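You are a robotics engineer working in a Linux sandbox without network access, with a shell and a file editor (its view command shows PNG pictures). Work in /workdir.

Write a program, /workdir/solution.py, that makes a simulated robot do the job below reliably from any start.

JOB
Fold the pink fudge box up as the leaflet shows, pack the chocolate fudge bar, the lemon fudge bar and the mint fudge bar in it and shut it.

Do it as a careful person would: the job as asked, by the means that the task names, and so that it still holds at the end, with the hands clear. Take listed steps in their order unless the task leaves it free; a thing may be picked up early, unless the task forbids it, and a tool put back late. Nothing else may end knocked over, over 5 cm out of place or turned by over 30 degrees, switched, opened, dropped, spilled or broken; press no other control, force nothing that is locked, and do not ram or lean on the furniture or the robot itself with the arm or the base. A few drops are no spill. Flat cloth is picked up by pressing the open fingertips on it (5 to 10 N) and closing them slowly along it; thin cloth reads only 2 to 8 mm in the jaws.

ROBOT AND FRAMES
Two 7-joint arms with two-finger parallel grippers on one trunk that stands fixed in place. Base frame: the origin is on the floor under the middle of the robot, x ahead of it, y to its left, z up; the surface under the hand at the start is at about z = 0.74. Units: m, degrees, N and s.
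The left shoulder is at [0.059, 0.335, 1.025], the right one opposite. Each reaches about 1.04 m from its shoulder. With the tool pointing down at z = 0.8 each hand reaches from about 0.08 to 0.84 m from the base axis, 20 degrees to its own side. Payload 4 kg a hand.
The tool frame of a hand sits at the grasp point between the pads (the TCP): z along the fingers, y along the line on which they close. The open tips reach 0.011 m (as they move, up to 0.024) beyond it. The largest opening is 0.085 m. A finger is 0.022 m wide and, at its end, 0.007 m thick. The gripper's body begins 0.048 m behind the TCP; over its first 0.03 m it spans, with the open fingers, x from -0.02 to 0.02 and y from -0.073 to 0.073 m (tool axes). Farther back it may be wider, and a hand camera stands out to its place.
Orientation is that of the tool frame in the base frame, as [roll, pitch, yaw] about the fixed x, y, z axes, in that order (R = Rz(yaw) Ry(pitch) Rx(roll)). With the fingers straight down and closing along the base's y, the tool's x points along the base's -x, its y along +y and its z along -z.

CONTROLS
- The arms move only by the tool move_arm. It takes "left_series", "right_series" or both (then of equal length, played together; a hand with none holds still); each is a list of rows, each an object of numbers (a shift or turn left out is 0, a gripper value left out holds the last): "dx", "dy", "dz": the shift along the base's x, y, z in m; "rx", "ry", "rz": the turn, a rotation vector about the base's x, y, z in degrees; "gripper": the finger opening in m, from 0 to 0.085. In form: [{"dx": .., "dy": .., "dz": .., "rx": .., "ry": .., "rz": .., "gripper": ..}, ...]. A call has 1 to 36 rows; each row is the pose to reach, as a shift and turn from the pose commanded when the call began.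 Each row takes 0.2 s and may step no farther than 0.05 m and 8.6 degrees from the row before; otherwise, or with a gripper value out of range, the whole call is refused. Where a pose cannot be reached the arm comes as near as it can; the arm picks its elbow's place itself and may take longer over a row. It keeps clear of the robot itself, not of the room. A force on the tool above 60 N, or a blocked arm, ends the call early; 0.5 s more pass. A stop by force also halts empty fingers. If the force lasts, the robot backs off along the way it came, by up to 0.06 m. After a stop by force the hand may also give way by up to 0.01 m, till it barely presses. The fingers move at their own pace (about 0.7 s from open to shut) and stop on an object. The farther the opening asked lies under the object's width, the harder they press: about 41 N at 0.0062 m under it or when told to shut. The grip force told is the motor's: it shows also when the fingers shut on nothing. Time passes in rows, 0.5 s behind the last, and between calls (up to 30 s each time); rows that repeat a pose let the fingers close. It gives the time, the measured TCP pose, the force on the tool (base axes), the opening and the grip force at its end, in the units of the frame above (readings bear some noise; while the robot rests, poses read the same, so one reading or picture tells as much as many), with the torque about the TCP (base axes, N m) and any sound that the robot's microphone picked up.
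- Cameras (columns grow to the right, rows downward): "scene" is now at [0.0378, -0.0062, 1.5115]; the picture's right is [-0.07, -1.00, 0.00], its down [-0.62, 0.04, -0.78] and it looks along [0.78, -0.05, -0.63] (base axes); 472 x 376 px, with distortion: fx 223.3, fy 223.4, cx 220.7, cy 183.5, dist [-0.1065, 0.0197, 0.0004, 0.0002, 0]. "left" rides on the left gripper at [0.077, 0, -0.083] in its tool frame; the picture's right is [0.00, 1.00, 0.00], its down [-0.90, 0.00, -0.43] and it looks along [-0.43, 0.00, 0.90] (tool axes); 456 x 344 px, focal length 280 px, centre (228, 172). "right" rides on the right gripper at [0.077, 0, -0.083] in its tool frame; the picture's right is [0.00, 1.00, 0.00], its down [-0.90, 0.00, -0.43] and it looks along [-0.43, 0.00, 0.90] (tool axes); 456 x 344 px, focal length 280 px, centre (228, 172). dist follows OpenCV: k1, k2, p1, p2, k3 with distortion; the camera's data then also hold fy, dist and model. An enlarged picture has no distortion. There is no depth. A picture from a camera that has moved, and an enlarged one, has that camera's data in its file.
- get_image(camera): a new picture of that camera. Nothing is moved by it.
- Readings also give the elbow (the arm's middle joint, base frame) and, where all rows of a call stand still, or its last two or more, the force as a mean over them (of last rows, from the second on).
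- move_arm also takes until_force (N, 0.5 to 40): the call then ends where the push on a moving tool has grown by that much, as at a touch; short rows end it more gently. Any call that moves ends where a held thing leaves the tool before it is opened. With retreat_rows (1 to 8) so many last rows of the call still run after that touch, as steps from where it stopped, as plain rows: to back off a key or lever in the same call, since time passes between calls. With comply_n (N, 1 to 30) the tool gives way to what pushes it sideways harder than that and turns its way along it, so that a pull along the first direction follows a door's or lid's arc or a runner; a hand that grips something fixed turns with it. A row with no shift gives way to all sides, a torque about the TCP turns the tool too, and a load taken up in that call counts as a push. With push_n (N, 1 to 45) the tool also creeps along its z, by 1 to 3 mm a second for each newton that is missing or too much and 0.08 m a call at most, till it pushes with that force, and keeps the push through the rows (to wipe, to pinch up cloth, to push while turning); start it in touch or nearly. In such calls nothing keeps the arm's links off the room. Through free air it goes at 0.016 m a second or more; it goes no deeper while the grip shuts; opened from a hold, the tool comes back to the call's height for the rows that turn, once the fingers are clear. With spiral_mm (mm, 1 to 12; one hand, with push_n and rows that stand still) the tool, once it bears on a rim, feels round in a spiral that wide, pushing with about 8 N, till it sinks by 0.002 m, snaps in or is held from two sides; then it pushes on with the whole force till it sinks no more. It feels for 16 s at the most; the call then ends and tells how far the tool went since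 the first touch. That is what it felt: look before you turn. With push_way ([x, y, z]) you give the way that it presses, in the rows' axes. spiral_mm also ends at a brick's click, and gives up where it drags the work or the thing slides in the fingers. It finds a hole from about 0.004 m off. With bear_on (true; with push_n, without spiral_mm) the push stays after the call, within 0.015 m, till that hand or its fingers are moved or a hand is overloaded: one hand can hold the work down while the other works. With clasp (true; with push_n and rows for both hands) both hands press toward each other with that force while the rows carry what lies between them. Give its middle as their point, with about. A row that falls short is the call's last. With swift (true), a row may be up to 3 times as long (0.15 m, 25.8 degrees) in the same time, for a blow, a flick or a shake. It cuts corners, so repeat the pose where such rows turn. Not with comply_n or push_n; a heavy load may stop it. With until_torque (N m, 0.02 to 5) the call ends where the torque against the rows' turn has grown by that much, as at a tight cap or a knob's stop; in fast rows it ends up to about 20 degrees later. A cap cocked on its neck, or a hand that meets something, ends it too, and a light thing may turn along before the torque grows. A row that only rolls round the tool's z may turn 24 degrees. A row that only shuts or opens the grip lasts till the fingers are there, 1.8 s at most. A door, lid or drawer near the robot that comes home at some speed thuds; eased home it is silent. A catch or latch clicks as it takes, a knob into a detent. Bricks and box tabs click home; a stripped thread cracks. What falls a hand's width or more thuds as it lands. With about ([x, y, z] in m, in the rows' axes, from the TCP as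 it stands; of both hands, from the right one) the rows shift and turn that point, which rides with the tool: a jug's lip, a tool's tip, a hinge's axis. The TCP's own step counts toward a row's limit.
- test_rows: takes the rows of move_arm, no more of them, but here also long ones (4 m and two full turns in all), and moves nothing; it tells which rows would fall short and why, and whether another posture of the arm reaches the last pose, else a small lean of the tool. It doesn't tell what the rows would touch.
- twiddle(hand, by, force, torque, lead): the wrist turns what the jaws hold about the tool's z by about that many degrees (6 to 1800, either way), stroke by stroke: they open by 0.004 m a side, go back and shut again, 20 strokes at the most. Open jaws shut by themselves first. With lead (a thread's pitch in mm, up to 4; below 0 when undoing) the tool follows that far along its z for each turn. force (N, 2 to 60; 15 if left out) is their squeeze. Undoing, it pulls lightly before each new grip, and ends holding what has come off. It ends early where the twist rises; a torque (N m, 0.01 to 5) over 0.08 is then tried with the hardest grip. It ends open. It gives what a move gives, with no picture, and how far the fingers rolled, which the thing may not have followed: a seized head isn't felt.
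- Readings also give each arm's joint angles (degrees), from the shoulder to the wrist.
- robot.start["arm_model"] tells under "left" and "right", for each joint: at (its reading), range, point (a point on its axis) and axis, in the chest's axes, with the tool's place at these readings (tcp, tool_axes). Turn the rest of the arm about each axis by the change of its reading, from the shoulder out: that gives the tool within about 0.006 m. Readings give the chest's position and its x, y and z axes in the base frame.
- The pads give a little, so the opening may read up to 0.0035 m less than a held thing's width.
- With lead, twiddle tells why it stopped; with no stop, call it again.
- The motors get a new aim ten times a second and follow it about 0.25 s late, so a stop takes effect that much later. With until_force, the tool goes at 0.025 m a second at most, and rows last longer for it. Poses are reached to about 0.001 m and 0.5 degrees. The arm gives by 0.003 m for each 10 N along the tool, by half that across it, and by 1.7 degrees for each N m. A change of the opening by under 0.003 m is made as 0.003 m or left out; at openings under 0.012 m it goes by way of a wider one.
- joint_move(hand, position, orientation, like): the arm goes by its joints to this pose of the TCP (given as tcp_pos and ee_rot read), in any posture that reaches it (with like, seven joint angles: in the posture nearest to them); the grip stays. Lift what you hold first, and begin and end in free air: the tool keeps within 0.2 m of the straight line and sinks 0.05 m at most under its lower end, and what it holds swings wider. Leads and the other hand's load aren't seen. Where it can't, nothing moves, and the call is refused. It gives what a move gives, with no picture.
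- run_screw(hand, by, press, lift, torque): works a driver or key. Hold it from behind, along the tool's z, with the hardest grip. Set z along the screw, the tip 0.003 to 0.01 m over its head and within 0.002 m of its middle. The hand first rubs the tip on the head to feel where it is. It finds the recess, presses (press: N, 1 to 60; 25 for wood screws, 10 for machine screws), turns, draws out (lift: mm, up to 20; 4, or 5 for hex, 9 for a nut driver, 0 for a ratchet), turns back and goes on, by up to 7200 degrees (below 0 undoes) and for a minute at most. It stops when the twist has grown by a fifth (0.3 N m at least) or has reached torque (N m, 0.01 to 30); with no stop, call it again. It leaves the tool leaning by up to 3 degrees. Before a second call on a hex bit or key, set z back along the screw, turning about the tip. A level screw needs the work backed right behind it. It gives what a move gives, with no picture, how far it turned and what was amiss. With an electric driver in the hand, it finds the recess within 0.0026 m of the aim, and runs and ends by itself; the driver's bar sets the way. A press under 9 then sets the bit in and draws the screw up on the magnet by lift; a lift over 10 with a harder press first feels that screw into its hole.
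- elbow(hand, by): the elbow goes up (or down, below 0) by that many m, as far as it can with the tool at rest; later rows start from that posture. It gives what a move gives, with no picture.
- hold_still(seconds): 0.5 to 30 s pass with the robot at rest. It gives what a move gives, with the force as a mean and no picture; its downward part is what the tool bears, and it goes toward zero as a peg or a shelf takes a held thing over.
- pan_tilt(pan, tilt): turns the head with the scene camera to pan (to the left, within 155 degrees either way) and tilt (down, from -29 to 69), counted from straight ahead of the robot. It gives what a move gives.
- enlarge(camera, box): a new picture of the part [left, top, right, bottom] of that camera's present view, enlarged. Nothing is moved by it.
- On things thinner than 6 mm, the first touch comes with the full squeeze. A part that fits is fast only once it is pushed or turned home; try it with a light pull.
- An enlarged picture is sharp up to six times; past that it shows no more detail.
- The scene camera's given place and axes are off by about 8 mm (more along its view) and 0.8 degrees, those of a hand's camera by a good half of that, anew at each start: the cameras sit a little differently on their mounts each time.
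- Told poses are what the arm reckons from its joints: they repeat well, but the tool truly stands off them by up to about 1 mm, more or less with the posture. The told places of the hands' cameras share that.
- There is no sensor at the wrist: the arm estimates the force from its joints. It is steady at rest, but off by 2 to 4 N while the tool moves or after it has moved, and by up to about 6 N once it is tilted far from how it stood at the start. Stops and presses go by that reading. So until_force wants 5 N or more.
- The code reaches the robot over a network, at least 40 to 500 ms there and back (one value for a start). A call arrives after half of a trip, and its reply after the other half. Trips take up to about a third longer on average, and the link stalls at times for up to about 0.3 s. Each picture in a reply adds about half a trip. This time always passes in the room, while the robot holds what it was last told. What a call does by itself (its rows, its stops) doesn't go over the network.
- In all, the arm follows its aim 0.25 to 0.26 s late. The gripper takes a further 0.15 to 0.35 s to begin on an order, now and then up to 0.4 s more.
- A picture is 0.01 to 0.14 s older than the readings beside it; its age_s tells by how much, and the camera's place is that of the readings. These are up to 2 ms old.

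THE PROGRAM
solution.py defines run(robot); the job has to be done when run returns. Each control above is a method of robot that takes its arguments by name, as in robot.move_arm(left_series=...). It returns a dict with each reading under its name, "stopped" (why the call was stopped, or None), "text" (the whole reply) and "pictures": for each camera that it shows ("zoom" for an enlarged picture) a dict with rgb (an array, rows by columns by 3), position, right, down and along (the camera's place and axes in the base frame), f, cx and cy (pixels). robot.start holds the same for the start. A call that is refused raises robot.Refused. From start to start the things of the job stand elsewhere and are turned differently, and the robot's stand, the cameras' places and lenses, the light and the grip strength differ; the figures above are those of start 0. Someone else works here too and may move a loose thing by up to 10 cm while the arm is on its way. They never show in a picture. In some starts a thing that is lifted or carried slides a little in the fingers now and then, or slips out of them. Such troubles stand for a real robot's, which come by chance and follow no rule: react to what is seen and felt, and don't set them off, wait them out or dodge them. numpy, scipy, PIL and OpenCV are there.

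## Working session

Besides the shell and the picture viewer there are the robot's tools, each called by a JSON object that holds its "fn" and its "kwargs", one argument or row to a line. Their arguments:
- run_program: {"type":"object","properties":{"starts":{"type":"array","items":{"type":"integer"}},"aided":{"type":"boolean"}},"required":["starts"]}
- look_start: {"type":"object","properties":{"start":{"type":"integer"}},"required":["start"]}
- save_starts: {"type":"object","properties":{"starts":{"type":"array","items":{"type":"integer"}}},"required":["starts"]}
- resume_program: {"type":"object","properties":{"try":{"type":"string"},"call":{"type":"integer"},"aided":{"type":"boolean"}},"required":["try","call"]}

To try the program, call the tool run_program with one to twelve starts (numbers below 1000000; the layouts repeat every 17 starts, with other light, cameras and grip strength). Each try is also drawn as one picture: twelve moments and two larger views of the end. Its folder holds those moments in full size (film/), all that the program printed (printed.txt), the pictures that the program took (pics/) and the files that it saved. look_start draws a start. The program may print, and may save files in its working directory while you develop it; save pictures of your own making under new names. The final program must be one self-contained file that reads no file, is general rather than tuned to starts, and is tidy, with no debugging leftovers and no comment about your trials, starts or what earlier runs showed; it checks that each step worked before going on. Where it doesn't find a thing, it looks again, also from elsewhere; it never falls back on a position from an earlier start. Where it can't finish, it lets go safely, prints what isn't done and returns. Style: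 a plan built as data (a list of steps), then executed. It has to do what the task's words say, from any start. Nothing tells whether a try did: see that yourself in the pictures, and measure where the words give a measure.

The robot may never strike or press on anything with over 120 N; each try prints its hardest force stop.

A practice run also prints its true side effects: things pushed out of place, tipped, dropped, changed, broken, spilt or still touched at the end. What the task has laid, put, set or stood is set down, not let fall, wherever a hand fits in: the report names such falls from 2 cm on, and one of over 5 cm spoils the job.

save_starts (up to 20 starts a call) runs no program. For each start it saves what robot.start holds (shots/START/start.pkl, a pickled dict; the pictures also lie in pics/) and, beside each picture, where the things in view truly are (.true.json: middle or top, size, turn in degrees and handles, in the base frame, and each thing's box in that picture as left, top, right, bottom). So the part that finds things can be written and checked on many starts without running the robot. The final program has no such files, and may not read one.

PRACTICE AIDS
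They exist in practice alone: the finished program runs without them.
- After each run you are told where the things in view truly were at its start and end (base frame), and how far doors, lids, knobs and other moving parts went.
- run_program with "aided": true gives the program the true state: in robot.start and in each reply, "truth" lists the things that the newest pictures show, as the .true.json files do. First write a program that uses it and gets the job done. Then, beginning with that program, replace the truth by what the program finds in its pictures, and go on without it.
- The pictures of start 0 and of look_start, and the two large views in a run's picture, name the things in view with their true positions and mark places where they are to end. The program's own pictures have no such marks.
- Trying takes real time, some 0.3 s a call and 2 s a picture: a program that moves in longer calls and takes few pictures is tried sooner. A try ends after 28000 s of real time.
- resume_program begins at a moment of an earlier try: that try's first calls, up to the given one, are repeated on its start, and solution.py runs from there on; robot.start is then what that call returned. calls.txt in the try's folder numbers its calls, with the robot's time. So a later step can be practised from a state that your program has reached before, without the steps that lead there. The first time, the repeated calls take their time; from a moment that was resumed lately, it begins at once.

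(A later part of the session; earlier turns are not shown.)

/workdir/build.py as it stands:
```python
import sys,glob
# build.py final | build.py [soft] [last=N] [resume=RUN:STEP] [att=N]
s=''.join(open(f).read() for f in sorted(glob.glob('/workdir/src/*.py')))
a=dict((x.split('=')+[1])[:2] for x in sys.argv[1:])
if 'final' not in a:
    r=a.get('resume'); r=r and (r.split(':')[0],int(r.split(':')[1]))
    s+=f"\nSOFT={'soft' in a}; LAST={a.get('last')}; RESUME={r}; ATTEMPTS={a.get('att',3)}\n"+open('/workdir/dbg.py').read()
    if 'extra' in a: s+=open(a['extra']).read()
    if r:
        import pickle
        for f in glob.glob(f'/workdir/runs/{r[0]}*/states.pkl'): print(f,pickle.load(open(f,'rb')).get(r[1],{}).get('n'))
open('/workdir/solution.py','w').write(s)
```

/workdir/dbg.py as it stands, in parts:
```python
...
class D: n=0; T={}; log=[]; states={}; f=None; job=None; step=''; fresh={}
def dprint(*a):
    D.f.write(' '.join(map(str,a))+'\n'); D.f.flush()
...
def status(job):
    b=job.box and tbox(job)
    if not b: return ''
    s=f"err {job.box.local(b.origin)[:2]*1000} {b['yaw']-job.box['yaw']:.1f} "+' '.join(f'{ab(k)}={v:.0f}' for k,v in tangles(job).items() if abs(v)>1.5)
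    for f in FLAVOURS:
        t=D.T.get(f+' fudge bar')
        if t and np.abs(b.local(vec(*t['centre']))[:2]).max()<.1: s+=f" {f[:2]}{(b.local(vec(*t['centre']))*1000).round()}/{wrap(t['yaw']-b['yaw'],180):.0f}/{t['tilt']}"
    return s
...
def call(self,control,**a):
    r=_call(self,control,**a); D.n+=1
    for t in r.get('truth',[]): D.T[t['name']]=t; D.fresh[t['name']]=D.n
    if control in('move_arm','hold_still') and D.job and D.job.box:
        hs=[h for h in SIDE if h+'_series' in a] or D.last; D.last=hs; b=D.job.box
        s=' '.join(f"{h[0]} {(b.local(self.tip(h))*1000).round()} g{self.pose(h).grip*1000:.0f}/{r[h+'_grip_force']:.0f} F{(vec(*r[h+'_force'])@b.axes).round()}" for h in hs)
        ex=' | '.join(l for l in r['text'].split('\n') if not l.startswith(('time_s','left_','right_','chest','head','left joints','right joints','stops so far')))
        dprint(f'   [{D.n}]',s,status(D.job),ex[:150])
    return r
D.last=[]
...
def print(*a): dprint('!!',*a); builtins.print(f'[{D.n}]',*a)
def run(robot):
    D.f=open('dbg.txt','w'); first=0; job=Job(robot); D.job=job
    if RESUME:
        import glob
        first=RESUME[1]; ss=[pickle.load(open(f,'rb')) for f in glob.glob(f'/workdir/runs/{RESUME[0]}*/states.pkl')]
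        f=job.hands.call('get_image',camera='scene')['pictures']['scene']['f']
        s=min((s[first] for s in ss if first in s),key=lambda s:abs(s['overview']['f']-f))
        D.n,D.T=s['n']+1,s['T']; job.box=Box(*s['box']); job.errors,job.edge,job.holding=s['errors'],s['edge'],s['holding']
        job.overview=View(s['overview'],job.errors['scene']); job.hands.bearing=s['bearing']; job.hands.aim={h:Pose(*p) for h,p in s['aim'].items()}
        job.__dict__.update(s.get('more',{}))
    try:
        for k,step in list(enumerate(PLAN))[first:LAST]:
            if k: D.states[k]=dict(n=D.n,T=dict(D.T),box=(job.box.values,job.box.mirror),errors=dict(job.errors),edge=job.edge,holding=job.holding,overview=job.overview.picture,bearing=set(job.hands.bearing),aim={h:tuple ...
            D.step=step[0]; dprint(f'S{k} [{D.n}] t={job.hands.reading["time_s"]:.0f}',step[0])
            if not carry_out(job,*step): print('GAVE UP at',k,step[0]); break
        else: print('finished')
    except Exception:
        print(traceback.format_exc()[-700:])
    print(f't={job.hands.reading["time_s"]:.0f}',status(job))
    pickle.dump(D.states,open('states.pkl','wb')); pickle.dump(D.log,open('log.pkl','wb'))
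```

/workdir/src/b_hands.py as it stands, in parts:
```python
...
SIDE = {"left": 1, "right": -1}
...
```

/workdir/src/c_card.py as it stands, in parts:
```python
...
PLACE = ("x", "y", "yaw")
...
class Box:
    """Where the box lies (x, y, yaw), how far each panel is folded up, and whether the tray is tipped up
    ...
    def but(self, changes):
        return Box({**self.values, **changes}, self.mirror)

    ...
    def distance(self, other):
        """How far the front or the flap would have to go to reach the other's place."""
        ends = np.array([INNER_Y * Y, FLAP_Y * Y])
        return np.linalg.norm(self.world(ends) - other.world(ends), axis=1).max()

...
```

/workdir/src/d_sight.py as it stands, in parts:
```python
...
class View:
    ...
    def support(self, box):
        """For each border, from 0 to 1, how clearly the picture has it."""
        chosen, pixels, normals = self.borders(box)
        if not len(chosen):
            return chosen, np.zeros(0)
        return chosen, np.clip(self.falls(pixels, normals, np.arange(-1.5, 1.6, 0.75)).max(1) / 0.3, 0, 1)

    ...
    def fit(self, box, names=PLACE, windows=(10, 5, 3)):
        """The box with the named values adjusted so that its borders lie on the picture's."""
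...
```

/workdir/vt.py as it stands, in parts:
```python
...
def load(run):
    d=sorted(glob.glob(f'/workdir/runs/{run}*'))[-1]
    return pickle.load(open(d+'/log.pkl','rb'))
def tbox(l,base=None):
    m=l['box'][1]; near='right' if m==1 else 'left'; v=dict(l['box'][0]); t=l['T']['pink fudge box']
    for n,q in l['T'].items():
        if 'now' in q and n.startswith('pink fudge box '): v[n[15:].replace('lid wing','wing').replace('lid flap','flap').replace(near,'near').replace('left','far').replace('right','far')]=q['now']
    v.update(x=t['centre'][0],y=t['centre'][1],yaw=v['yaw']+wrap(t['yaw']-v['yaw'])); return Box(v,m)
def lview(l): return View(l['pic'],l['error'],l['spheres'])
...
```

View /workdir/v/m.png

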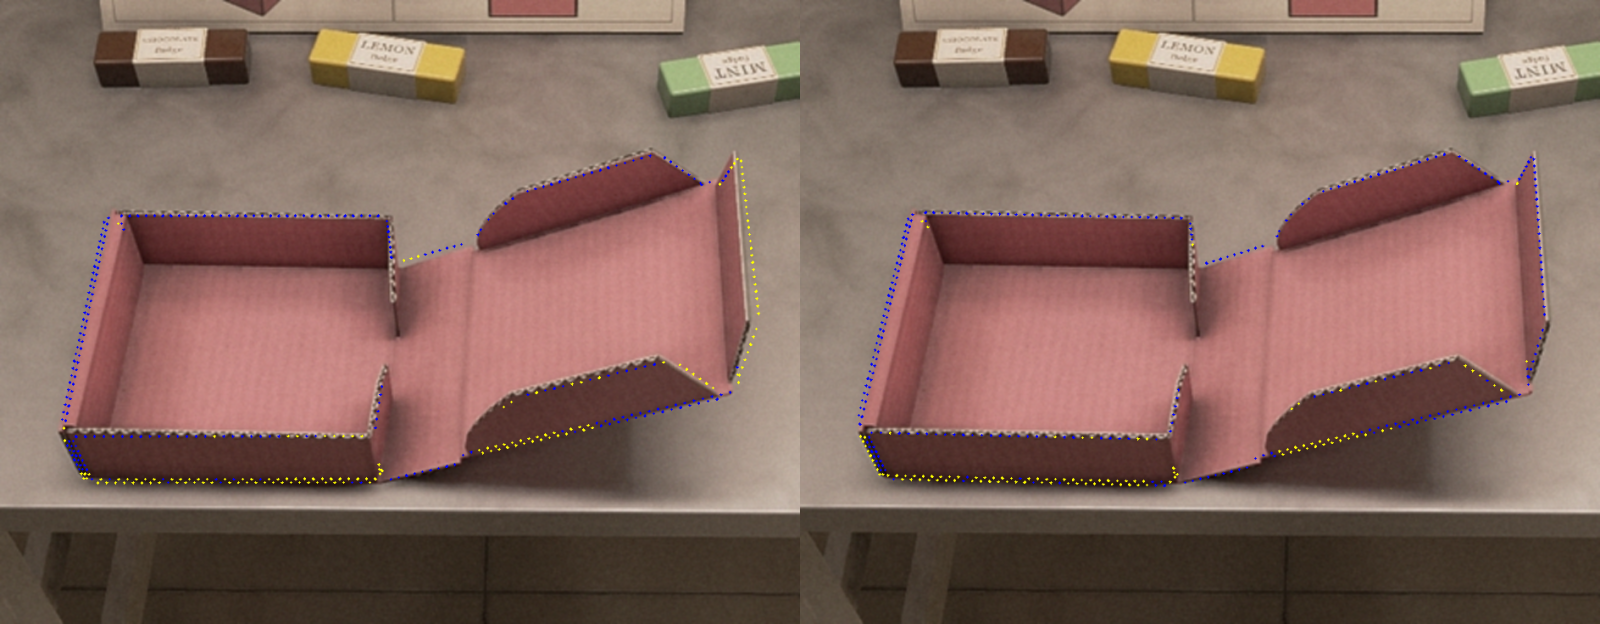

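```bash
cd /workdir && python3 - <<'EOF'
s=open('dbg.py').read()
s=s.replace("""        dprint(f'   [{D.n}]',s,status(D.job),ex[:150])
""","""        dprint(f'   [{D.n}]',s,status(D.job),ex[:200])
    if control in('move_arm','joint_move'):
        D.j.write(f'{D.n} '+' '.join(f"{h[0]} {np.round(r[h+'_joint angles']).astype(int)} {np.round(r[h+'_tcp_pos'],2).tolist()}" for h in SIDE if h+'_series' in a or a.get('hand')==h)+'\\n'); D.j.flush()
""")
s=s.replace("D.f=open('dbg.txt','w');","D.f=open('dbg.txt','w'); D.j=open('joints.txt','w');")
open('dbg.py','w').write(s)
EOF
python3 build.py att=1 last=1; python3 -c "
import pickle,numpy as np
for i in range(17):
    st=pickle.load(open(f'shots/{i}/start.pkl','rb')); print(i,np.round(st['left_joint angles']),np.round(st['right_joint angles']))"
```

```text
0 [ -8.  25. -35.  83.  14.  77. 152.] [ -8.  33. -46.  81.  24.  76. 141.]
1 [-26.  33. -69.  80.  30.  87. 140.] [ -2.  32. -38.  79.  19.  75. 144.]
2 [-19.  29. -54.  81.  23.  81. 145.] [-22.  18. -59.  88.  16.  83. 143.]
3 [  29.   25.   53.   85.  -20.   80. -156.] [ 45.  21.  -1.  85.   0.  74. 134.]
4 [  35.   26.   65.   85.  -23.   84. -150.] [  0.  34. -40.  74.  21.  79. 141.]
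5 [-20.  28. -55.  80.  23.  83. 147.] [ -7.  31. -45.  76.  21.  82. 144.]
6 [-40.  29. -70.  92.  28.  79. 146.] [ 14.  25. -29.  80.  12.  78. 137.]
7 [-46.  30. -79.  88.  29.  86. 146.] [-13.  31. -51.  80.  24.  80. 142.]
8 [  37.   35.   63.   86.  -32.   78. -153.] [ 57.  26.  37.  82. -16.  78. 161.]
9 [  40.   30.   64.   88.  -27.   79. -154.] [ -6.  34. -43.  82.  23.  74. 141.]
10 [-13.  20. -34.  80.  11.  83. 159.] [-12.  33. -48.  85.  25.  74. 141.]
11 [ -9.  30. -42.  82.  20.  76. 145.] [-24.  34. -64.  86.  31.  79. 139.]
12 [  18.   32.   52.   77.  -25.   83. -147.] [ -3.  33. -41.  78.  22.  76. 142.]
13 [-25.  34. -45.  82.  24.  74. 158.] [-13.  33. -49.  86.  25.  73. 141.]
14 [-52.  32. -84.  94.  32.  84. 145.] [ 22.  24. -18.  73.   7.  84. 141.]
15 [-29.  27. -60.  86.  23.  81. 148.] [ -3.  33. -41.  79.  22.  76. 142.]
16 [-34.  49. -77.  81.  48.  86. 139.] [-15.  16. -48.  89.  12.  80. 146.]
```

{"fn": "run_program", "kwargs": {
  "starts": [26],
  "aided": true
}}

```text
start 26: the program ran to its end; ended at 22 s after 7 calls; force stops 0; side effects: none; picture: runs/060_start26/film.png
truly, at the start (base frame, m): pink fudge box middle [0.545, 0.142, 0.741], turned 168.0 degrees; chocolate fudge bar middle [0.751, 0.282, 0.753], turned -85.0 degrees; pink fudge box inside top [0.545, 0.14, 0.743], turned 168.0 degrees; lemon fudge bar middle [0.757, 0.074, 0.753], turned -94.0 degrees; mint fudge bar middle [0.728, -0.074, 0.753], turned -89.0 degrees; pink fudge box right front ear middle [0.464, 0.274, 0.741], turned to -0.0 degrees (shut 90.0, open 0.0); pink fudge box lid middle [0.5, -0.073, 0.741], turned to 0.0 degrees (shut 90.0, open 0.0); pink fudge box right lid wing middle [0.404, -0.056, 0.741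], turned to 0.0 degrees (shut 90.0, open 0.0); pink fudge box front wall middle [0.569, 0.252, 0.741], turned to -0.0 degrees (shut 90.0, open 0.0); pink fudge box wall top middle [0.575, 0.28, 0.741], turned to -0.0 degrees (shut 90.0, open 0.0); pink fudge box right side middle [0.441, 0.164, 0.741], turned to -0.0 degrees (shut 90.0, open 0.0); pink fudge box lid flap middle [0.478, -0.173, 0.741], turned to 0.0 degrees (shut 90.0, open 0.0); pink fudge box inner wall middle [0.581, 0.308, 0.741], turned to -0.0 degrees (shut 90.0, open 0.0); pink fudge box back wall middle [0.522, 0.032, 0.741], turned to -0.0 degrees (shut 90.0, open 0.0); pink fudge box right back ear middle [0.418, 0.055, 0.741], turned to 0.0 degrees (shut 90.0, open 0.0); pink fudge box left lid wing middle [0.594, -0.096, 0.741], turned to 0.0 degrees (shut 90.0, open 0.0)
truly, at the end (base frame, m): pink fudge box middle [0.545, 0.142, 0.741], turned 168.0 degrees; chocolate fudge bar middle [0.751, 0.282, 0.753], turned -85.0 degrees; pink fudge box inside top [0.545, 0.14, 0.743], turned 168.0 degrees; lemon fudge bar middle [0.757, 0.074, 0.753], turned -94.0 degrees; mint fudge bar middle [0.728, -0.074, 0.753], turned -89.0 degrees; small cake tier middle [0.49, -0.435, 0.764], turned -90.0 degrees; cake pillar middle [0.48, -0.357, 0.767], turned -90.0 degrees; cake pillar middle [0.548, -0.357, 0.767], turned -90.0 degrees; cake pillar middle [0.48, -0.295, 0.767], turned -90.0 degrees; letter o tile middle [0.628, 0.593, 0.753], turned -81.0 degrees; cake pillar middle [0.548, -0.295, 0.767], turned -90.0 degrees; letter r tile middle [0.628, 0.65, 0.753], turned -86.0 degrees; pink fudge box right front ear middle [0.464, 0.274, 0.741], turned to -0.0 degrees (shut 90.0, open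 0.0); pink fudge box inner wall middle [0.581, 0.308, 0.741], turned to -0.0 degrees (shut 90.0, open 0.0); letter t tile middle [0.693, 0.593, 0.753], turned -81.0 degrees; pink fudge box wall top middle [0.575, 0.28, 0.741], turned to -0.0 degrees (shut 90.0, open 0.0)
truly, parts that move: pink fudge box right front ear turns from 90 (shut) to 0 (open) degrees: -0 at the start, -0 to -0 on the way, -0 at the end; pink fudge box lid turns from 90 (shut) to 0 (open) degrees: 0 at the start, 0 to 0 on the way, 0 at the end; pink fudge box right lid wing turns from 90 (shut) to 0 (open) degrees: 0 at the start, 0 to 0 on the way, 0 at the end; pink fudge box front wall turns from 90 (shut) to 0 (open) degrees: -0 at the start, -0 to -0 on the way, -0 at the end; pink fudge box wall top turns from 90 (shut) to 0 (open) degrees: -0 at the start, -0 to -0 on the way, -0 at the end; pink fudge box right side turns from 90 (shut) to 0 (open) degrees: -0 at the start, -0 to -0 on the way, -0 at the end; pink fudge box lid flap turns from 90 (shut) to 0 (open) degrees: 0 at the start, 0 to 0 on the way, 0 at the end; pink fudge box inner wall turns from 90 (shut) to 0 (open) degrees: -0 at the start, -0 to -0 on the way, -0 at the end
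[6] Could not find the blank: a pose was out of reach.
[7] GAVE UP at 0 find the blank
[7] t=22 err [18.6 -0.9] 0.5
```

```bash
cd /workdir && cat runs/060*/joints.txt
```

```text
1 l [103 -20 120  98  18  72  13] [0.4, 0.52, 1.02]
2 r [-5 13 30 98 -7 71 37] [0.4, -0.52, 1.02]
6 l [175 -58  93  73  59  96   2] [0.52, 0.05, 0.98]
7 l [ 98 -50  77  99  49  94 -22] [0.4, 0.52, 1.02]
```

```bash
cd /workdir && cat > t10.py <<'EOF'
from vt import *
from multiprocessing import Pool
def variant(v,p):
    rgb=v.rgb
    if p==0: return
    g=cv2.GaussianBlur(rgb,(0,0),0.7); lum=g.mean(-1)
    pink=(g@np.float32([1,-1.7,.7]))*((np.median(lum)+15)/(lum+15))**p
    ground,card=np.percentile(pink,[25,96]); v.pink=((pink-ground)/max(card-ground,35)).astype(np.float32)
def job(run):
    L=load(run); out=[]
    for i,l in enumerate(L[:-1]):
        if l['pic']['f']<560 or not l['edge'] or l['pic']['f']>1000 or l['box'][0]['tipped'] or i%2: continue
        if l['fresh']['pink fudge box']!=l['n']: continue
        t=tbox(l); m=Box(*L[i+1]['box']).but({k:t[k] for k in PLACE})
        if m['tipped'] or abs(m['front wall']-t['front wall'])>15 or abs(m['back wall']-t['back wall'])>15: continue
        row=[m['back wall']>5]
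        for p in (0,.5,.8):
            v=lview(l); variant(v,p)
            b=v.fit(m.but({'x':m['x']+.003,'y':m['y']-.003,'yaw':m['yaw']+1}),PLACE+(('back wall',) if m['back wall']>5 else ()))
            w=v.fit(m.but({'x':m['x']+.02,'y':m['y']-.025,'yaw':m['yaw']+5}),windows=(3,))
            row+=[v.support(b)[1].mean(),b.distance(t)*1000,v.support(w)[1].mean()]
        out.append(row)
    return run,np.array(out)
if __name__=='__main__':
    runs=[d.split('/')[-1] for d in sorted(glob.glob('runs/05[79]_*'))]
    for run,a in Pool(4).map(job,runs):
        if not len(a): continue
        print(run,len(a),' | '.join(f'sup {a[:,1+3*k].mean():.2f}/{a[:,1+3*k].min():.2f} err {a[:,2+3*k].mean():.1f}/{a[:,2+3*k].max():.1f} wrong {a[:,3+3*k].max():.2f}' for k in range(3)))
EOF
nproc; time OMP_NUM_THREADS=1 python3 t10.py
```

```text
2
057_start0 16 sup 0.85/0.62 err 1.7/3.0 wrong 0.19 | sup 0.92/0.62 err 1.6/2.6 wrong 0.20 | sup 0.94/0.62 err 1.7/2.8 wrong 0.23
057_start12 15 sup 0.88/0.60 err 2.1/3.0 wrong 0.16 | sup 0.92/0.61 err 1.8/3.2 wrong 0.16 | sup 0.94/0.61 err 1.8/3.6 wrong 0.17
057_start7 13 sup 0.86/0.60 err 2.4/4.1 wrong 0.47 | sup 0.91/0.60 err 2.6/4.4 wrong 0.48 | sup 0.93/0.61 err 2.7/4.6 wrong 0.46
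059_start18 21 sup 0.87/0.60 err 2.4/3.6 wrong 0.16 | sup 0.93/0.60 err 2.2/3.0 wrong 0.17 | sup 0.95/0.61 err 2.2/3.2 wrong 0.17
059_start21 15 sup 0.80/0.60 err 1.7/3.1 wrong 0.19 | sup 0.89/0.60 err 1.6/2.6 wrong 0.18 | sup 0.93/0.61 err 1.8/2.6 wrong 0.18
059_start22 21 sup 0.85/0.59 err 1.8/3.6 wrong 0.24 | sup 0.91/0.60 err 2.0/3.3 wrong 0.22 | sup 0.94/0.61 err 2.2/3.5 wrong 0.22
059_start23 11 sup 0.83/0.60 err 2.6/4.5 wrong 0.34 | sup 0.90/0.60 err 3.2/5.1 wrong 0.27 | sup 0.93/0.61 err 3.5/5.4 wrong 0.27
059_start25 21 sup 0.88/0.59 err 2.2/4.7 wrong 0.15 | sup 0.92/0.58 err 2.0/4.4 wrong 0.14 | sup 0.94/0.58 err 1.9/4.1 wrong 0.15
059_start27 10 sup 0.87/0.59 err 2.7/4.4 wrong 0.50 | sup 0.92/0.59 err 2.6/4.2 wrong 0.49 | sup 0.93/0.59 err 2.7/4.0 wrong 0.49
059_start28 21 sup 0.86/0.60 err 2.4/4.1 wrong 0.30 | sup 0.92/0.60 err 2.5/3.8 wrong 0.21 | sup 0.95/0.61 err 2.5/3.7 wrong 0.21
real	0m21.178s
user	0m39.596s
sys	0m0.579s
```

```bash
cd /workdir && ls && wc -l src/*.py && cat build.py && cat src/a_base.py src/b_hands.py
```

```text
__pycache__
build.py
dbg.py
dev.py
lay.py
lib.py
mont.py
pics
plan.py
rect.py
runs
sh2.sh
shots
show.sh
solution.py
src
start0
t1.py
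t10.py
t2.py
t3.py
t4.py
t5.py
t6.py
t7.py
t8.py
t9.py
v
vt.py
x1.py
   50 src/a_base.py
  216 src/b_hands.py
  136 src/c_card.py
  185 src/d_sight.py
  108 src/e_table.py
  603 src/f_job.py
   48 src/g_run.py
 1346 total
import sys,glob
# build.py final | build.py [soft] [last=N] [resume=RUN:STEP] [att=N]
s=''.join(open(f).read() for f in sorted(glob.glob('/workdir/src/*.py')))
a=dict((x.split('=')+[1])[:2] for x in sys.argv[1:])
if 'final' not in a:
    r=a.get('resume'); r=r and (r.split(':')[0],int(r.split(':')[1]))
    s+=f"\nSOFT={'soft' in a}; LAST={a.get('last')}; RESUME={r}; ATTEMPTS={a.get('att',3)}\n"+open('/workdir/dbg.py').read()
    if 'extra' in a: s+=open(a['extra']).read()
    if r:
        import pickle
        for f in glob.glob(f'/workdir/runs/{r[0]}*/states.pkl'): print(f,pickle.load(open(f,'rb')).get(r[1],{}).get('n'))
open('/workdir/solution.py','w').write(s)
"""Fold the pink fudge box as its leaflet shows, pack the three fudge bars in it and shut it.

Box frame: the origin lies on the table under the middle of the box's floor, x points to the side
wall that is nearer to the robot, y from the front wall to the lid, z up. The "front" hand is the
one on the front wall's side of the box, the "back" hand the one on the lid's side.
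Lengths are in m, angles in degrees, forces in N.
"""
import re
from collections import namedtuple
from functools import partial

import cv2
import numpy as np
from scipy.optimize import least_squares, minimize
from scipy.spatial.transform import Rotation

X, Y, Z = np.eye(3)


class Trouble(Exception):
    """A step could not be carried out as planned."""


def sin(angle):
    return np.sin(np.radians(angle))


def cos(angle):
    return np.cos(np.radians(angle))


def vec(*parts):
    return np.array(parts, float)


def unit(v):
    return np.asarray(v, float) / np.linalg.norm(v)


def turn(axis, angle):
    return Rotation.from_rotvec(np.radians(angle) * np.asarray(axis, float)).as_matrix()


def wrap(angle, period=360):
    return (angle + period / 2) % period - period / 2


def span(first, last, step):
    """Evenly spaced values from first to last, at most step apart."""
    return np.linspace(first, last, int(np.ceil(abs(last - first) / step)) + 1)


# ------------------------------------------------------------------ moving the hands

Pose = namedtuple("Pose", "at axes grip")
SIDE = {"left": 1, "right": -1}
DOWN = np.diag([1.0, -1.0, -1.0])   # fingers down, hand camera ahead
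HALF_FINGER = 0.011
WRIST = 0.31                        # from the TCP back to the wrist's bend
REACH = 0.72                        # from the shoulder to the wrist's bend
CLEAR = 0.91                        # a TCP height above all that stands on the table


def fingertips(grip):
    """How far the fingertips reach beyond the TCP at this opening."""
    return 0.011 + 0.922 * (np.sqrt(0.05715 ** 2 - (grip / 2 - 0.0049) ** 2) - 0.04304)


def tool_axes(along, camera):
    z = unit(along)
    x = unit(camera - z * (z @ camera))
    return np.c_[x, np.cross(z, x), z]


def lean_and_roll(axes):
    """An orientation as a lean from straight down (rotation vector) and a roll from DOWN."""
    pivot = np.cross(-Z, axes[:, 2])
    lean = pivot / max(np.linalg.norm(pivot), 1e-9) * np.degrees(np.arccos(np.clip(-axes[2, 2], -1, 1)))
    upright = turn(lean, -1) @ axes
    return lean, np.degrees(np.arctan2(upright[1, 0], upright[0, 0]))


def shifted(pose, by):
    return pose._replace(at=pose.at + by)


def spin(start, end):
    return Rotation.from_matrix(end.axes @ start.axes.T).as_rotvec(degrees=True)


def blend(start, end, part):
    return Pose(start.at + (end.at - start.at) * part, turn(spin(start, end), part) @ start.axes, end.grip)


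def finger_spheres(pose):
    """Spheres (centre, radius) round both fingers and their links."""
    at, axes, grip = pose
    finger = [(grip / 2 + 0.003, 0.012, 0.015), (grip / 2 + 0.005, -0.005, 0.017), (grip / 2 + 0.01, -0.022, 0.02),
              (grip / 4 + 0.035, -0.038, 0.024)]
    return [(at + axes @ vec(0, side * y, z), radius) for y, z, radius in finger for side in (1, -1)]


def body_spheres(pose):
    """Spheres round the gripper's body and its camera."""
    places = (0, 0.035, -0.07), (0, -0.035, -0.07), (0.04, 0, -0.095), (0.075, 0, -0.095)
    return [(pose.at + pose.axes @ place, 0.04) for place in places]


class Hands:
    """Moves the two hands along lists of poses and keeps the latest readings."""

    def __init__(self, robot):
        self.robot, self.reading = robot, robot.start
        self.heard = ""
        self.aim = {h: self.pose(h) for h in SIDE}
        self.bearing = set()
        self.shoulder = {h: self.joints(h)[1] for h in SIDE}

    def call(self, control, **args):
        reply = getattr(self.robot, control)(**args)
        if "left_tcp_pos" in reply:
            self.reading = reply
        self.heard += " ".join(re.findall(r"heard:.*", reply["text"]))
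        return reply

    def wait(self, seconds):
        self.call("hold_still", seconds=seconds)

    def pose(self, hand):
        axes = Rotation.from_euler("xyz", self.reading[hand + "_ee_rot"], degrees=True).as_matrix()
        return Pose(vec(*self.reading[hand + "_tcp_pos"]), axes, self.reading[hand + "_grip_width"])

    def tip(self, hand):
        pose = self.pose(hand)
        return pose.at + pose.axes[:, 2] * fingertips(pose.grip)

    def holds(self, hand):
        return self.reading[hand + "_grip_force"] > 3 and self.reading[hand + "_grip_width"] > 0.001

    def joints(self, hand):
        """A point on each of the arm's joint axes, as the arm now stands."""
        model = self.robot.start["arm_model"][hand]
        axes, origin = np.array(self.reading["chest axes"]).T, vec(*self.reading["chest position"])
        points = []
        for point, axis, then, now in zip(model["point"], model["axis"], model["at"],
                                          self.reading[hand + "_joint angles"]):
            points.append(origin + axes @ point)
            axes = axes @ turn(unit(axis), now - then)
            origin = points[-1] - axes @ point
        return points

    def spheres(self, camera):
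        """Spheres (centre, radius) round the parts of both arms that may block this camera's view."""
        spheres = []
        for hand in SIDE:
            pose, joints = self.pose(hand), self.joints(hand)
            spheres += finger_spheres(pose)
            if hand != camera:
                line = [pose.at - back * pose.axes[:, 2] for back in (0.11, WRIST)] + [joints[3], joints[1]]
                spheres += body_spheres(pose)
                spheres += [(a + (b - a) * part, 0.06) for a, b in zip(line, line[1:]) for part in span(0, 1, 0.125)]
        return spheres

    def stretch(self, hand, pose):
        """The distance from shoulder to wrist that a pose takes."""
        return np.linalg.norm(pose.at - WRIST * pose.axes[:, 2] - self.shoulder[hand])

    def settle(self, hand):
        """Count further moves from where the hand truly is."""
        self.aim[hand] = self.pose(hand)._replace(grip=self.aim[hand].grip)

    def move(self, hand, path, step=0.04, **options):
        return self.move_together([{hand: pose} for pose in path], step, **options)

    def move_together(self, goals, step=0.04, **options):
        """Go through the goals ({hand: pose}) in rows of at most step; tells whether a touch ended the move."""
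        rows, moving = self.fill_in(goals, step), list(goals[0])
        while rows:
            batch = rows[:36]
            series = {hand + "_series": [self.row(hand, row[hand]) for row in batch] for hand in moving}
            reply = self.call("move_arm", **series, **options)
            self.aim.update(batch[-1])
            stopped = reply["stopped"] or ""
            short = re.search("out of reach|short by", reply["text"]) and max(map(self.lag, moving)) > 0.01
            if stopped or short or "push_n" in options:
                for hand in moving:
                    self.settle(hand)
            if "held thing" in stopped:
                done = int(re.search(r"row (\d+)", stopped).group(1))
                rows = self.fill_in(rows[min(done, len(rows) - 1):], step)
            elif stopped and "until_force" in options:
                return True
            elif stopped or short:
                raise Trouble(stopped or "a pose was out of reach")
            else:
                rows = rows[36:]
        return False

    def fill_in(self, goals, step):
        rows, last = [], self.aim
        for goal in goals:
            count = max(max(np.linalg.norm(pose.at - last[hand].at) / step, np.linalg.norm(spin(last[hand], pose)) / 8)
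                        for hand, pose in goal.items())
            count = max(int(np.ceil(count - 1e-6)), 1)
            rows += [{hand: blend(last[hand], pose, k / count) for hand, pose in goal.items()} for k in range(1, count + 1)]
            last = goal
        return rows

    def lag(self, hand):
        return np.linalg.norm(self.pose(hand).at - self.aim[hand].at)

    def row(self, hand, pose):
        aim = self.aim[hand]
        values = [*(pose.at - aim.at), *spin(aim, pose), np.clip(pose.grip, 0, 0.085)]
        return dict(zip(("dx", "dy", "dz", "rx", "ry", "rz", "gripper"), map(float, values)))

    def travel(self, hand, pose):
        """Go straight to a pose in free air, rolling the way that keeps the last joint in its range."""
        start = self.aim[hand]
        (lean0, roll0), (lean1, roll1) = lean_and_roll(start.axes), lean_and_roll(pose.axes)
        if abs(roll0) > 150:
            joint = self.reading[hand + "_joint angles"][6]
            roll0 = wrap(roll0 - 180) - 180 * SIDE[hand] * np.sign(joint)
        count = int(np.ceil(max(np.linalg.norm(pose.at - start.at) / 0.04,
                                (np.linalg.norm(lean1 - lean0) + abs(roll1 - roll0)) / 8, 1)))
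        path = [Pose(start.at + (pose.at - start.at) * k,
                     turn(lean0 + (lean1 - lean0) * k, 1) @ turn(Z, roll0 + (roll1 - roll0) * k) @ DOWN, pose.grip)
                for k in np.arange(1, count + 1) / count]
        self.move(hand, path + [pose] * 2)
        self.settle(hand)

    def in_reach(self, hand, pose):
        """The pose, drawn in toward the shoulder if it is out of reach."""
        inward = unit((self.shoulder[hand] - pose.at) * [1, 1, 0])
        return shifted(pose, 1.2 * max(self.stretch(hand, pose) - REACH, 0) * inward)

    def above(self, hand, pose):
        return self.in_reach(hand, shifted(pose, max(CLEAR - pose.at[2], 0) * Z))

    def come_down_to(self, hand, pose):
        if np.linalg.norm((pose.at - self.aim[hand].at)[:2]) > 0.03 or np.linalg.norm(spin(self.aim[hand], pose)) > 20:
            self.rise(hand)
            self.travel(hand, self.above(hand, pose))
        self.move(hand, [pose] * 2)

    def rise(self, hand):
        aim = self.aim[hand]
        if hand in self.bearing:
            self.bearing.remove(hand)
            self.move(hand, [shifted(aim, 0.03 * Z)], step=0.006)
            self.move(hand, [shifted(aim, 0.08 * Z)] * 3)
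            self.settle(hand)
        if self.aim[hand].at[2] < CLEAR - 0.005:
            self.move(hand, [self.above(hand, self.aim[hand])])

    def bear(self, hand, force):
        """Press straight down and keep pressing while the other hand works."""
        self.bearing.add(hand)
        self.move(hand, [self.aim[hand]] * 8, push_n=force, push_way=[0, 0, -1], bear_on=True)

    def park(self, hand):
        """Take the hand out to its own side, clear of the work and of the view."""
        home = Pose(vec(0.40, SIDE[hand] * 0.52, 1.02), DOWN, self.aim[hand].grip)
        if np.linalg.norm(self.aim[hand].at - home.at) > 0.01:
            self.rise(hand)
            self.travel(hand, home)
```

```bash
cd /workdir && cat src/c_card.py src/d_sight.py
```

```text
# ------------------------------------------------------------------ the card

PLACE = ("x", "y", "yaw")
TABLE = 0.74
CARD = 0.003
SIDE_X, EAR_Y, WING_X = 0.0816, 0.0833, 0.077          # the creases of the flat blank
FRONT_Y, TOP_Y, INNER_Y = -0.0866, -0.1377, -0.1444
BACK_Y, LID_Y, FLAP_Y = 0.0866, 0.1375, 0.3004
WALL, FLAP = 0.0508, 0.042                             # from a crease to the free edge


def across(*stations):
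    """The outline through (half width, y) stations on both sides of the middle."""
    return [(x, y) for x, y in stations] + [(-x, y) for x, y in reversed(stations)]


class Panel:
    """A convex piece of the blank, hinged on its parent along the crease through `crease`."""

    def __init__(self, parent, crease, outward, outline):
        self.parent, self.crease, self.axis = parent, vec(*crease, 0), np.cross(vec(*outward, 0), Z)
        corners = np.array([(x, y, 0) for x, y in outline])
        if np.cross(corners[1] - corners[0], corners[2] - corners[1])[2] < 0:
            corners = corners[::-1]
        self.corners, self.runs = corners, np.roll(corners, -1, 0) - corners
        self.normals = np.array([unit(np.cross(run, Z)) for run in self.runs])

    def covers(self, points, margin=0.0):
        return (points @ self.normals.T - (self.corners * self.normals).sum(1) < margin).all(-1)


def make_panels():
    panels = {
        "floor": Panel(None, (0, 0), (0, 1), across((SIDE_X, FRONT_Y), (SIDE_X, BACK_Y))),
        "front wall": Panel("floor", (0, FRONT_Y), (0, -1), across((0.083, TOP_Y), (0.083, FRONT_Y))),
        "wall top": Panel("front wall", (0, TOP_Y), (0, -1), across((0.078, INNER_Y), (0.078, TOP_Y))),
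        "inner wall": Panel("wall top", (0, INNER_Y), (0, -1), across((0.0755, -0.1927), (0.078, INNER_Y))),
        "back wall": Panel("floor", (0, BACK_Y), (0, 1), across((0.083, BACK_Y), (0.083, LID_Y))),
        "lid": Panel("back wall", (0, LID_Y), (0, 1), across((WING_X, LID_Y), (WING_X, FLAP_Y))),
        "flap": Panel("lid", (0, FLAP_Y), (0, 1), across((0.071, FLAP_Y), (0.060, 0.342)))}
    side = [(SIDE_X, -EAR_Y), (0.132, -EAR_Y), (0.132, EAR_Y), (SIDE_X, EAR_Y)]
    ear = [(0.0838, EAR_Y), (0.130, EAR_Y), (0.130, 0.1228), (0.1196, 0.1418), (0.0838, 0.1418)]
    wing = [(WING_X, 0.144), (0.088, 0.1467), (0.100, 0.1575), (0.111, 0.173), (0.119, 0.190), (0.119, 0.277),
            (WING_X, 0.2925)]
    tab = [(0.028, -0.195), (0.060, -0.195), (0.061, -0.1927), (0.027, -0.1927)]
    for where, sx in (("near", 1), ("far", -1)):
        panels[where + " side"] = Panel("floor", (sx * SIDE_X, 0), (sx, 0), [(sx * x, y) for x, y in side])
        panels[where + " wing"] = Panel("lid", (sx * WING_X, 0), (sx, 0), [(sx * x, y) for x, y in wing])
        panels[where + " tab"] = Panel("inner wall", (0, -0.1927), (0, -1), [(sx * x, y) for x, y in tab])
        for end, sy in (("front", -1), ("back", 1)):
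            panels[f"{where} {end} ear"] = Panel(where + " side", (0, sy * EAR_Y), (0, sy),
                                                 [(sx * x, sy * y) for x, y in ear])
    return panels


def make_rim(panels):
    """Points along all outlines: their panel, place, outward normal and whether the card is cut there."""
    rim = []
    for index, panel in enumerate(panels.values()):
        for corner, run, normal in zip(panel.corners, panel.runs, panel.normals):
            count = int(np.linalg.norm(run) / 0.005)
            for k in range(1, count):
                point = corner + run * k / count
                cut = not any(other.covers(point + 0.0003 * normal) for other in panels.values())
                rim.append((index, point, normal, cut))
    return [np.array(column) for column in zip(*rim)]


PANELS = make_panels()
RIM_PANEL, RIM_POINT, RIM_NORMAL, RIM_CUT = make_rim(PANELS)


class Box:
    """Where the box lies (x, y, yaw), how far each panel is folded up, and whether the tray is tipped up
    because the back wall is held flat."""

    def __init__(self, values, mirror):
        self.values, self.mirror = {**dict.fromkeys(PANELS, 0.0), "tipped": False, **values}, mirror
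        self.origin = vec(values["x"], values["y"], TABLE)
        self.axes = turn(Z, values["yaw"]) @ np.diag([mirror, 1, 1])

    def __getitem__(self, name):
        return self.values[name]

    def but(self, changes):
        return Box({**self.values, **changes}, self.mirror)

    def world(self, point):
        return self.origin + np.asarray(point) @ self.axes.T

    def local(self, point):
        return (point - self.origin) @ self.axes

    def toward(self, other, part):
        return self.but({name: self[name] + part * (other[name] - self[name]) for name in PLACE})

    def distance(self, other):
        """How far the front or the flap would have to go to reach the other's place."""
        ends = np.array([INNER_Y * Y, FLAP_Y * Y])
        return np.linalg.norm(self.world(ends) - other.world(ends), axis=1).max()

    def frames(self):
        """For each panel the axes and the origin that take the flat blank's middle plane to the world."""
        tray = self.axes @ turn(X, -self["back wall"] * self["tipped"])
        frames = {None: (tray, self.world(CARD / 2 * Z) + (self.axes - tray) @ (BACK_Y * Y))}
        for name, panel in PANELS.items():
            axes, origin = frames[panel.parent]
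            folded = axes @ turn(panel.axis, self[name])
            frames[name] = folded, origin + (axes - folded) @ panel.crease
        return [np.array(column) for column in zip(*(frames[name] for name in PANELS))]

    def edges(self):
        """Points along the edges of all panels."""
        axes, origins = self.frames()
        return origins[RIM_PANEL] + np.einsum("nij,nj->ni", axes[RIM_PANEL], RIM_POINT)

    def faces(self, eye):
        """As frames, but for the face of each panel that is seen from the eye."""
        axes, origins = self.frames()
        facing = np.sign(((eye - origins) * axes[:, :, 2]).sum(1))
        return axes, origins + CARD / 2 * facing[:, None] * axes[:, :, 2]

    def outlines(self, eye):
        return [origin + panel.corners @ axes.T for panel, axes, origin in zip(PANELS.values(), *self.faces(eye))]

    def first_hit(self, eye, points):
        """How far along the rays from the eye to the points (1 at the points) the card is first met."""
        nearest = np.full(len(points), np.inf)
        for panel, axes, origin in zip(PANELS.values(), *self.faces(eye)):
            start, rays = (eye - origin) @ axes, (points - eye) @ axes
            part = -start[2] / np.where(np.abs(rays[:, 2]) < 1e-9, 1e-9, rays[:, 2])
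            met = panel.covers(start + part[:, None] * rays, 0.0005) & (part > 0)
            nearest = np.where(met, np.minimum(nearest, part), nearest)
        return nearest


# ------------------------------------------------------------------ seeing the card

def sample(image, pixels, outside=0):
    """The image's values at an array of (column, row) places."""
    flat = np.clip(pixels, -1e4, 1e4).astype(np.float32).reshape(len(pixels), -1, 2)
    values = cv2.remap(image, flat, None, cv2.INTER_LINEAR, borderValue=outside)
    return values.reshape(pixels.shape[:-1] + image.shape[2:])


def fill(image, corners, value=1):
    cv2.fillConvexPoly(image, np.round(np.clip(corners, -1e4, 1e4) * 16).astype(np.int32), value, shift=4)


class View:
    """A picture with its camera. `error` is how the camera truly sits: a shift and a turn in its own axes."""

    def __init__(self, picture, error, blockers=()):
        self.picture = picture
        self.correct(error)
        self.rgb = picture["rgb"].astype(np.float32)
        pink = cv2.GaussianBlur(self.rgb @ np.float32([1, -1.7, 0.7]), (0, 0), 0.7)
        ground, card = np.percentile(pink, [25, 96])
        self.pink = (pink - np.float32(ground)) / np.float32(max(card - ground, 35))
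        self.clear = np.ones(pink.shape, np.float32)
        for centre, radius in blockers:
            depth = (centre - self.eye) @ self.axes[:, 2]
            if depth > radius:
                pixel = self.project(centre)
                slant = np.linalg.norm(centre - self.eye) / depth
                if slant < 2.5:
                    cv2.circle(self.clear, (int(pixel[0]), int(pixel[1])), int(picture["f"] * radius * slant / depth), 0, -1)

    def correct(self, error):
        told = np.array([self.picture[k] for k in ("right", "down", "along")]).T
        self.eye, self.axes = self.picture["position"] + told @ error[:3], told @ turn(error[3:], 1)

    def project(self, points):
        seen = (points - self.eye) @ self.axes
        x, y = (seen[..., k] / np.maximum(seen[..., 2], 1e-3) for k in (0, 1))
        if "dist" in self.picture:
            k1, k2, p1, p2, k3 = self.picture["dist"]
            r = x * x + y * y
            bend = 1 + r * (k1 + r * (k2 + r * k3))
            x, y = x * bend + 2 * p1 * x * y + p2 * (r + 2 * x * x), y * bend + p1 * (r + 2 * y * y) + 2 * p2 * x * y
        f = self.picture["f"]
        return np.stack([self.picture["cx"] + f * x, self.picture["cy"] + self.picture.get("fy", f) * y], -1) - 0.5

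    def rim(self, box, chosen=slice(None)):
        axes, origins = box.faces(self.eye)
        axes = axes[RIM_PANEL[chosen]]
        points = origins[RIM_PANEL[chosen]] + np.einsum("nij,nj->ni", axes, RIM_POINT[chosen])
        return points, np.einsum("nij,nj->ni", axes, RIM_NORMAL[chosen]), axes[:, :, 2]

    def borders(self, box):
        """The rim points at which the pink should be seen to end: their numbers, pixels and outward normals."""
        points, outward, upward = self.rim(box)
        sight = (points - self.eye) / np.linalg.norm(points - self.eye, axis=1)[:, None]
        square = np.abs((sight * upward).sum(1))
        shown = (box.first_hit(self.eye, points) > 0.995) & (square > 0.12)
        free = np.isinf(box.first_hit(self.eye, points + outward * (0.004 / np.maximum(square, 0.3))[:, None]))
        flutes = RIM_CUT & ((sight * outward).sum(1) < -0.45) & (box.first_hit(self.eye, points + 0.005 * outward) > 1.01)
        pixels = self.project(points)
        run = self.project(points + 0.001 * np.cross(upward, outward)) - pixels
        normals = run[:, ::-1] * [1, -1] / np.linalg.norm(run, axis=1)[:, None].clip(1e-6)
        normals *= np.sign(((self.project(points + 0.001 * outward) - pixels) * normals).sum(1))[:, None]
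        clear = np.minimum(sample(self.clear, pixels + 4 * normals), sample(self.clear, pixels - 4 * normals)) > 0.99
        chosen = np.flatnonzero(shown & (free | flutes) & clear)
        return chosen, pixels[chosen], normals[chosen]

    def falls(self, pixels, normals, offsets):
        """How much the pink falls off, outward, at these offsets from each pixel."""
        line = pixels[:, None] + offsets[:, None] * normals[:, None]
        along = (normals[:, ::-1] * [1, -1])[:, None]
        return sum(sample(self.pink, line + k * along - normals[:, None]) -
                   sample(self.pink, line + k * along + normals[:, None]) for k in (-1, 0, 1)) / 3

    def match(self, box, window):
        """Where the pink truly ends near each border: numbers of rim points, pixels and normals."""
        chosen, pixels, normals = self.borders(box)
        if not len(chosen):
            return chosen, pixels, normals
        offsets = np.arange(-window, window + 0.1, 0.5)
        falls = self.falls(pixels, normals, offsets)
        best = np.argmax(falls * (1 - 0.5 * np.abs(offsets) / window), 1).clip(1, len(offsets) - 2)
        before, peak, after = (falls[np.arange(len(best)), best + k] for k in (-1, 0, 1))
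        offset = offsets[best] + 0.25 * np.clip((after - before) / np.maximum(2 * peak - before - after, 1e-6), -2, 2)
        good = peak > 0.15
        return chosen[good], (pixels + offset[:, None] * normals)[good], normals[good]

    def misfit(self, box, matches):
        chosen, pixels, normals = matches
        return ((self.project(self.rim(box, chosen)[0]) - pixels) * normals).sum(1)

    def support(self, box):
        """For each border, from 0 to 1, how clearly the picture has it."""
        chosen, pixels, normals = self.borders(box)
        if not len(chosen):
            return chosen, np.zeros(0)
        return chosen, np.clip(self.falls(pixels, normals, np.arange(-1.5, 1.6, 0.75)).max(1) / 0.3, 0, 1)

    def score(self, box):
        return (self.support(box)[1] - 0.45).sum()

    def trusts(self, box):
        support = self.support(box)[1]
        return len(support) > 35 and support.mean() > 0.62

    def fit(self, box, names=PLACE, windows=(10, 5, 3)):
        """The box with the named values adjusted so that its borders lie on the picture's."""
        scales = np.array([0.01 if name in "xy" else 5.0 for name in names])
        for window in windows:
            matches, start = self.match(box, window), box
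            if len(matches[0]) < 20:
                break

            def moved(by):
                return start.but({name: start[name] + step for name, step in zip(names, by * scales)})

            box = moved(least_squares(lambda by: np.r_[self.misfit(moved(by), matches), 0.5 * by], np.zeros(len(names)),
                                      loss="soft_l1", f_scale=window / 8, max_nfev=12).x)
        return box

    def search(self, box, yaws):
        """The place on the table, at one of these yaws, where the box's shape best covers the pink."""
        plan = Plan(0.005)
        pixels = self.project(plan.points)
        pink = (np.clip(sample(self.pink, pixels) * 4 - 1, 0, 1) * 2 - 1) * sample(self.clear, pixels)
        pink = cv2.copyMakeBorder(pink, 40, 40, 40, 40, cv2.BORDER_CONSTANT)
        best = (-np.inf, box)
        for yaw in yaws:
            trial = box.but({"yaw": yaw})
            shadows = [plan.cell(self.eye + (o - self.eye) * ((TABLE - self.eye[2]) / (o[:, 2:] - self.eye[2])))
                       for o in trial.outlines(self.eye)]
            low, high = np.vstack(shadows).min(0), np.vstack(shadows).max(0)
            shape = np.zeros(np.ceil(high - low + 1).astype(int)[::-1], np.float32)
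            for shadow in shadows:
                fill(shape, shadow - low)
            _, score, _, corner = cv2.minMaxLoc(cv2.matchTemplate(pink, shape, cv2.TM_CCORR))
            dy, dx = (np.array(corner) - 40 - low) * plan.pitch
            best = max(best, (score, trial.but({"x": box["x"] + dx, "y": box["y"] + dy})), key=lambda b: b[0])
        return best[1]

    def scan(self, box, name):
        """The box with this one fold at the angle that the picture supports best."""
        trials = [box.but({name: angle}) for angle in np.r_[box[name], -6:130:3]]
        return max(trials, key=lambda trial: self.score(trial) - 0.02 * abs(trial[name] - box[name]))


class Plan:
    """A grid over the table top, rows along x and columns along y."""

    LOW, HIGH = vec(0.25, -0.65), vec(1.0, 0.65)

    def __init__(self, pitch):
        self.pitch = pitch
        x, y = np.meshgrid(*(np.arange(low, high, pitch) for low, high in zip(self.LOW, self.HIGH)), indexing="ij")
        self.points = np.stack([x, y, np.full_like(x, TABLE)], -1)

    def cell(self, points):
        return ((points[..., :2] - self.LOW) / self.pitch)[..., ::-1]


def calibrate(box, views, spreads, move_box):
    """From one camera's views of the flat blank: where the blank lies, and how the camera truly sits."""
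    scales = np.r_[0.01, 0.01, 1.0, np.repeat(spreads, 3)]
    weights = np.r_[np.full(3, 0.1 if move_box else 1e4), np.full(6, 2.0)]

    def apply(guess):
        values = guess * scales
        for view in views:
            view.correct(values[3:])
        return box.but({name: box[name] + by for name, by in zip(PLACE, values)}), values[3:]

    def misfit(guess):
        trial = apply(guess)[0]
        return np.concatenate([view.misfit(trial, found) for view, found in zip(views, matches)] + [guess * weights])

    guess = np.zeros(len(scales))
    matches = [view.match(view.fit(view.search(box, box["yaw"] + np.arange(-4, 5, 2))), 5) for view in views]
    for window in (5, 3, 3):
        guess = least_squares(misfit, guess, loss="soft_l1", f_scale=0.5, max_nfev=15).x
        matches = [view.match(apply(guess)[0], window) for view in views]
    return apply(guess)
```

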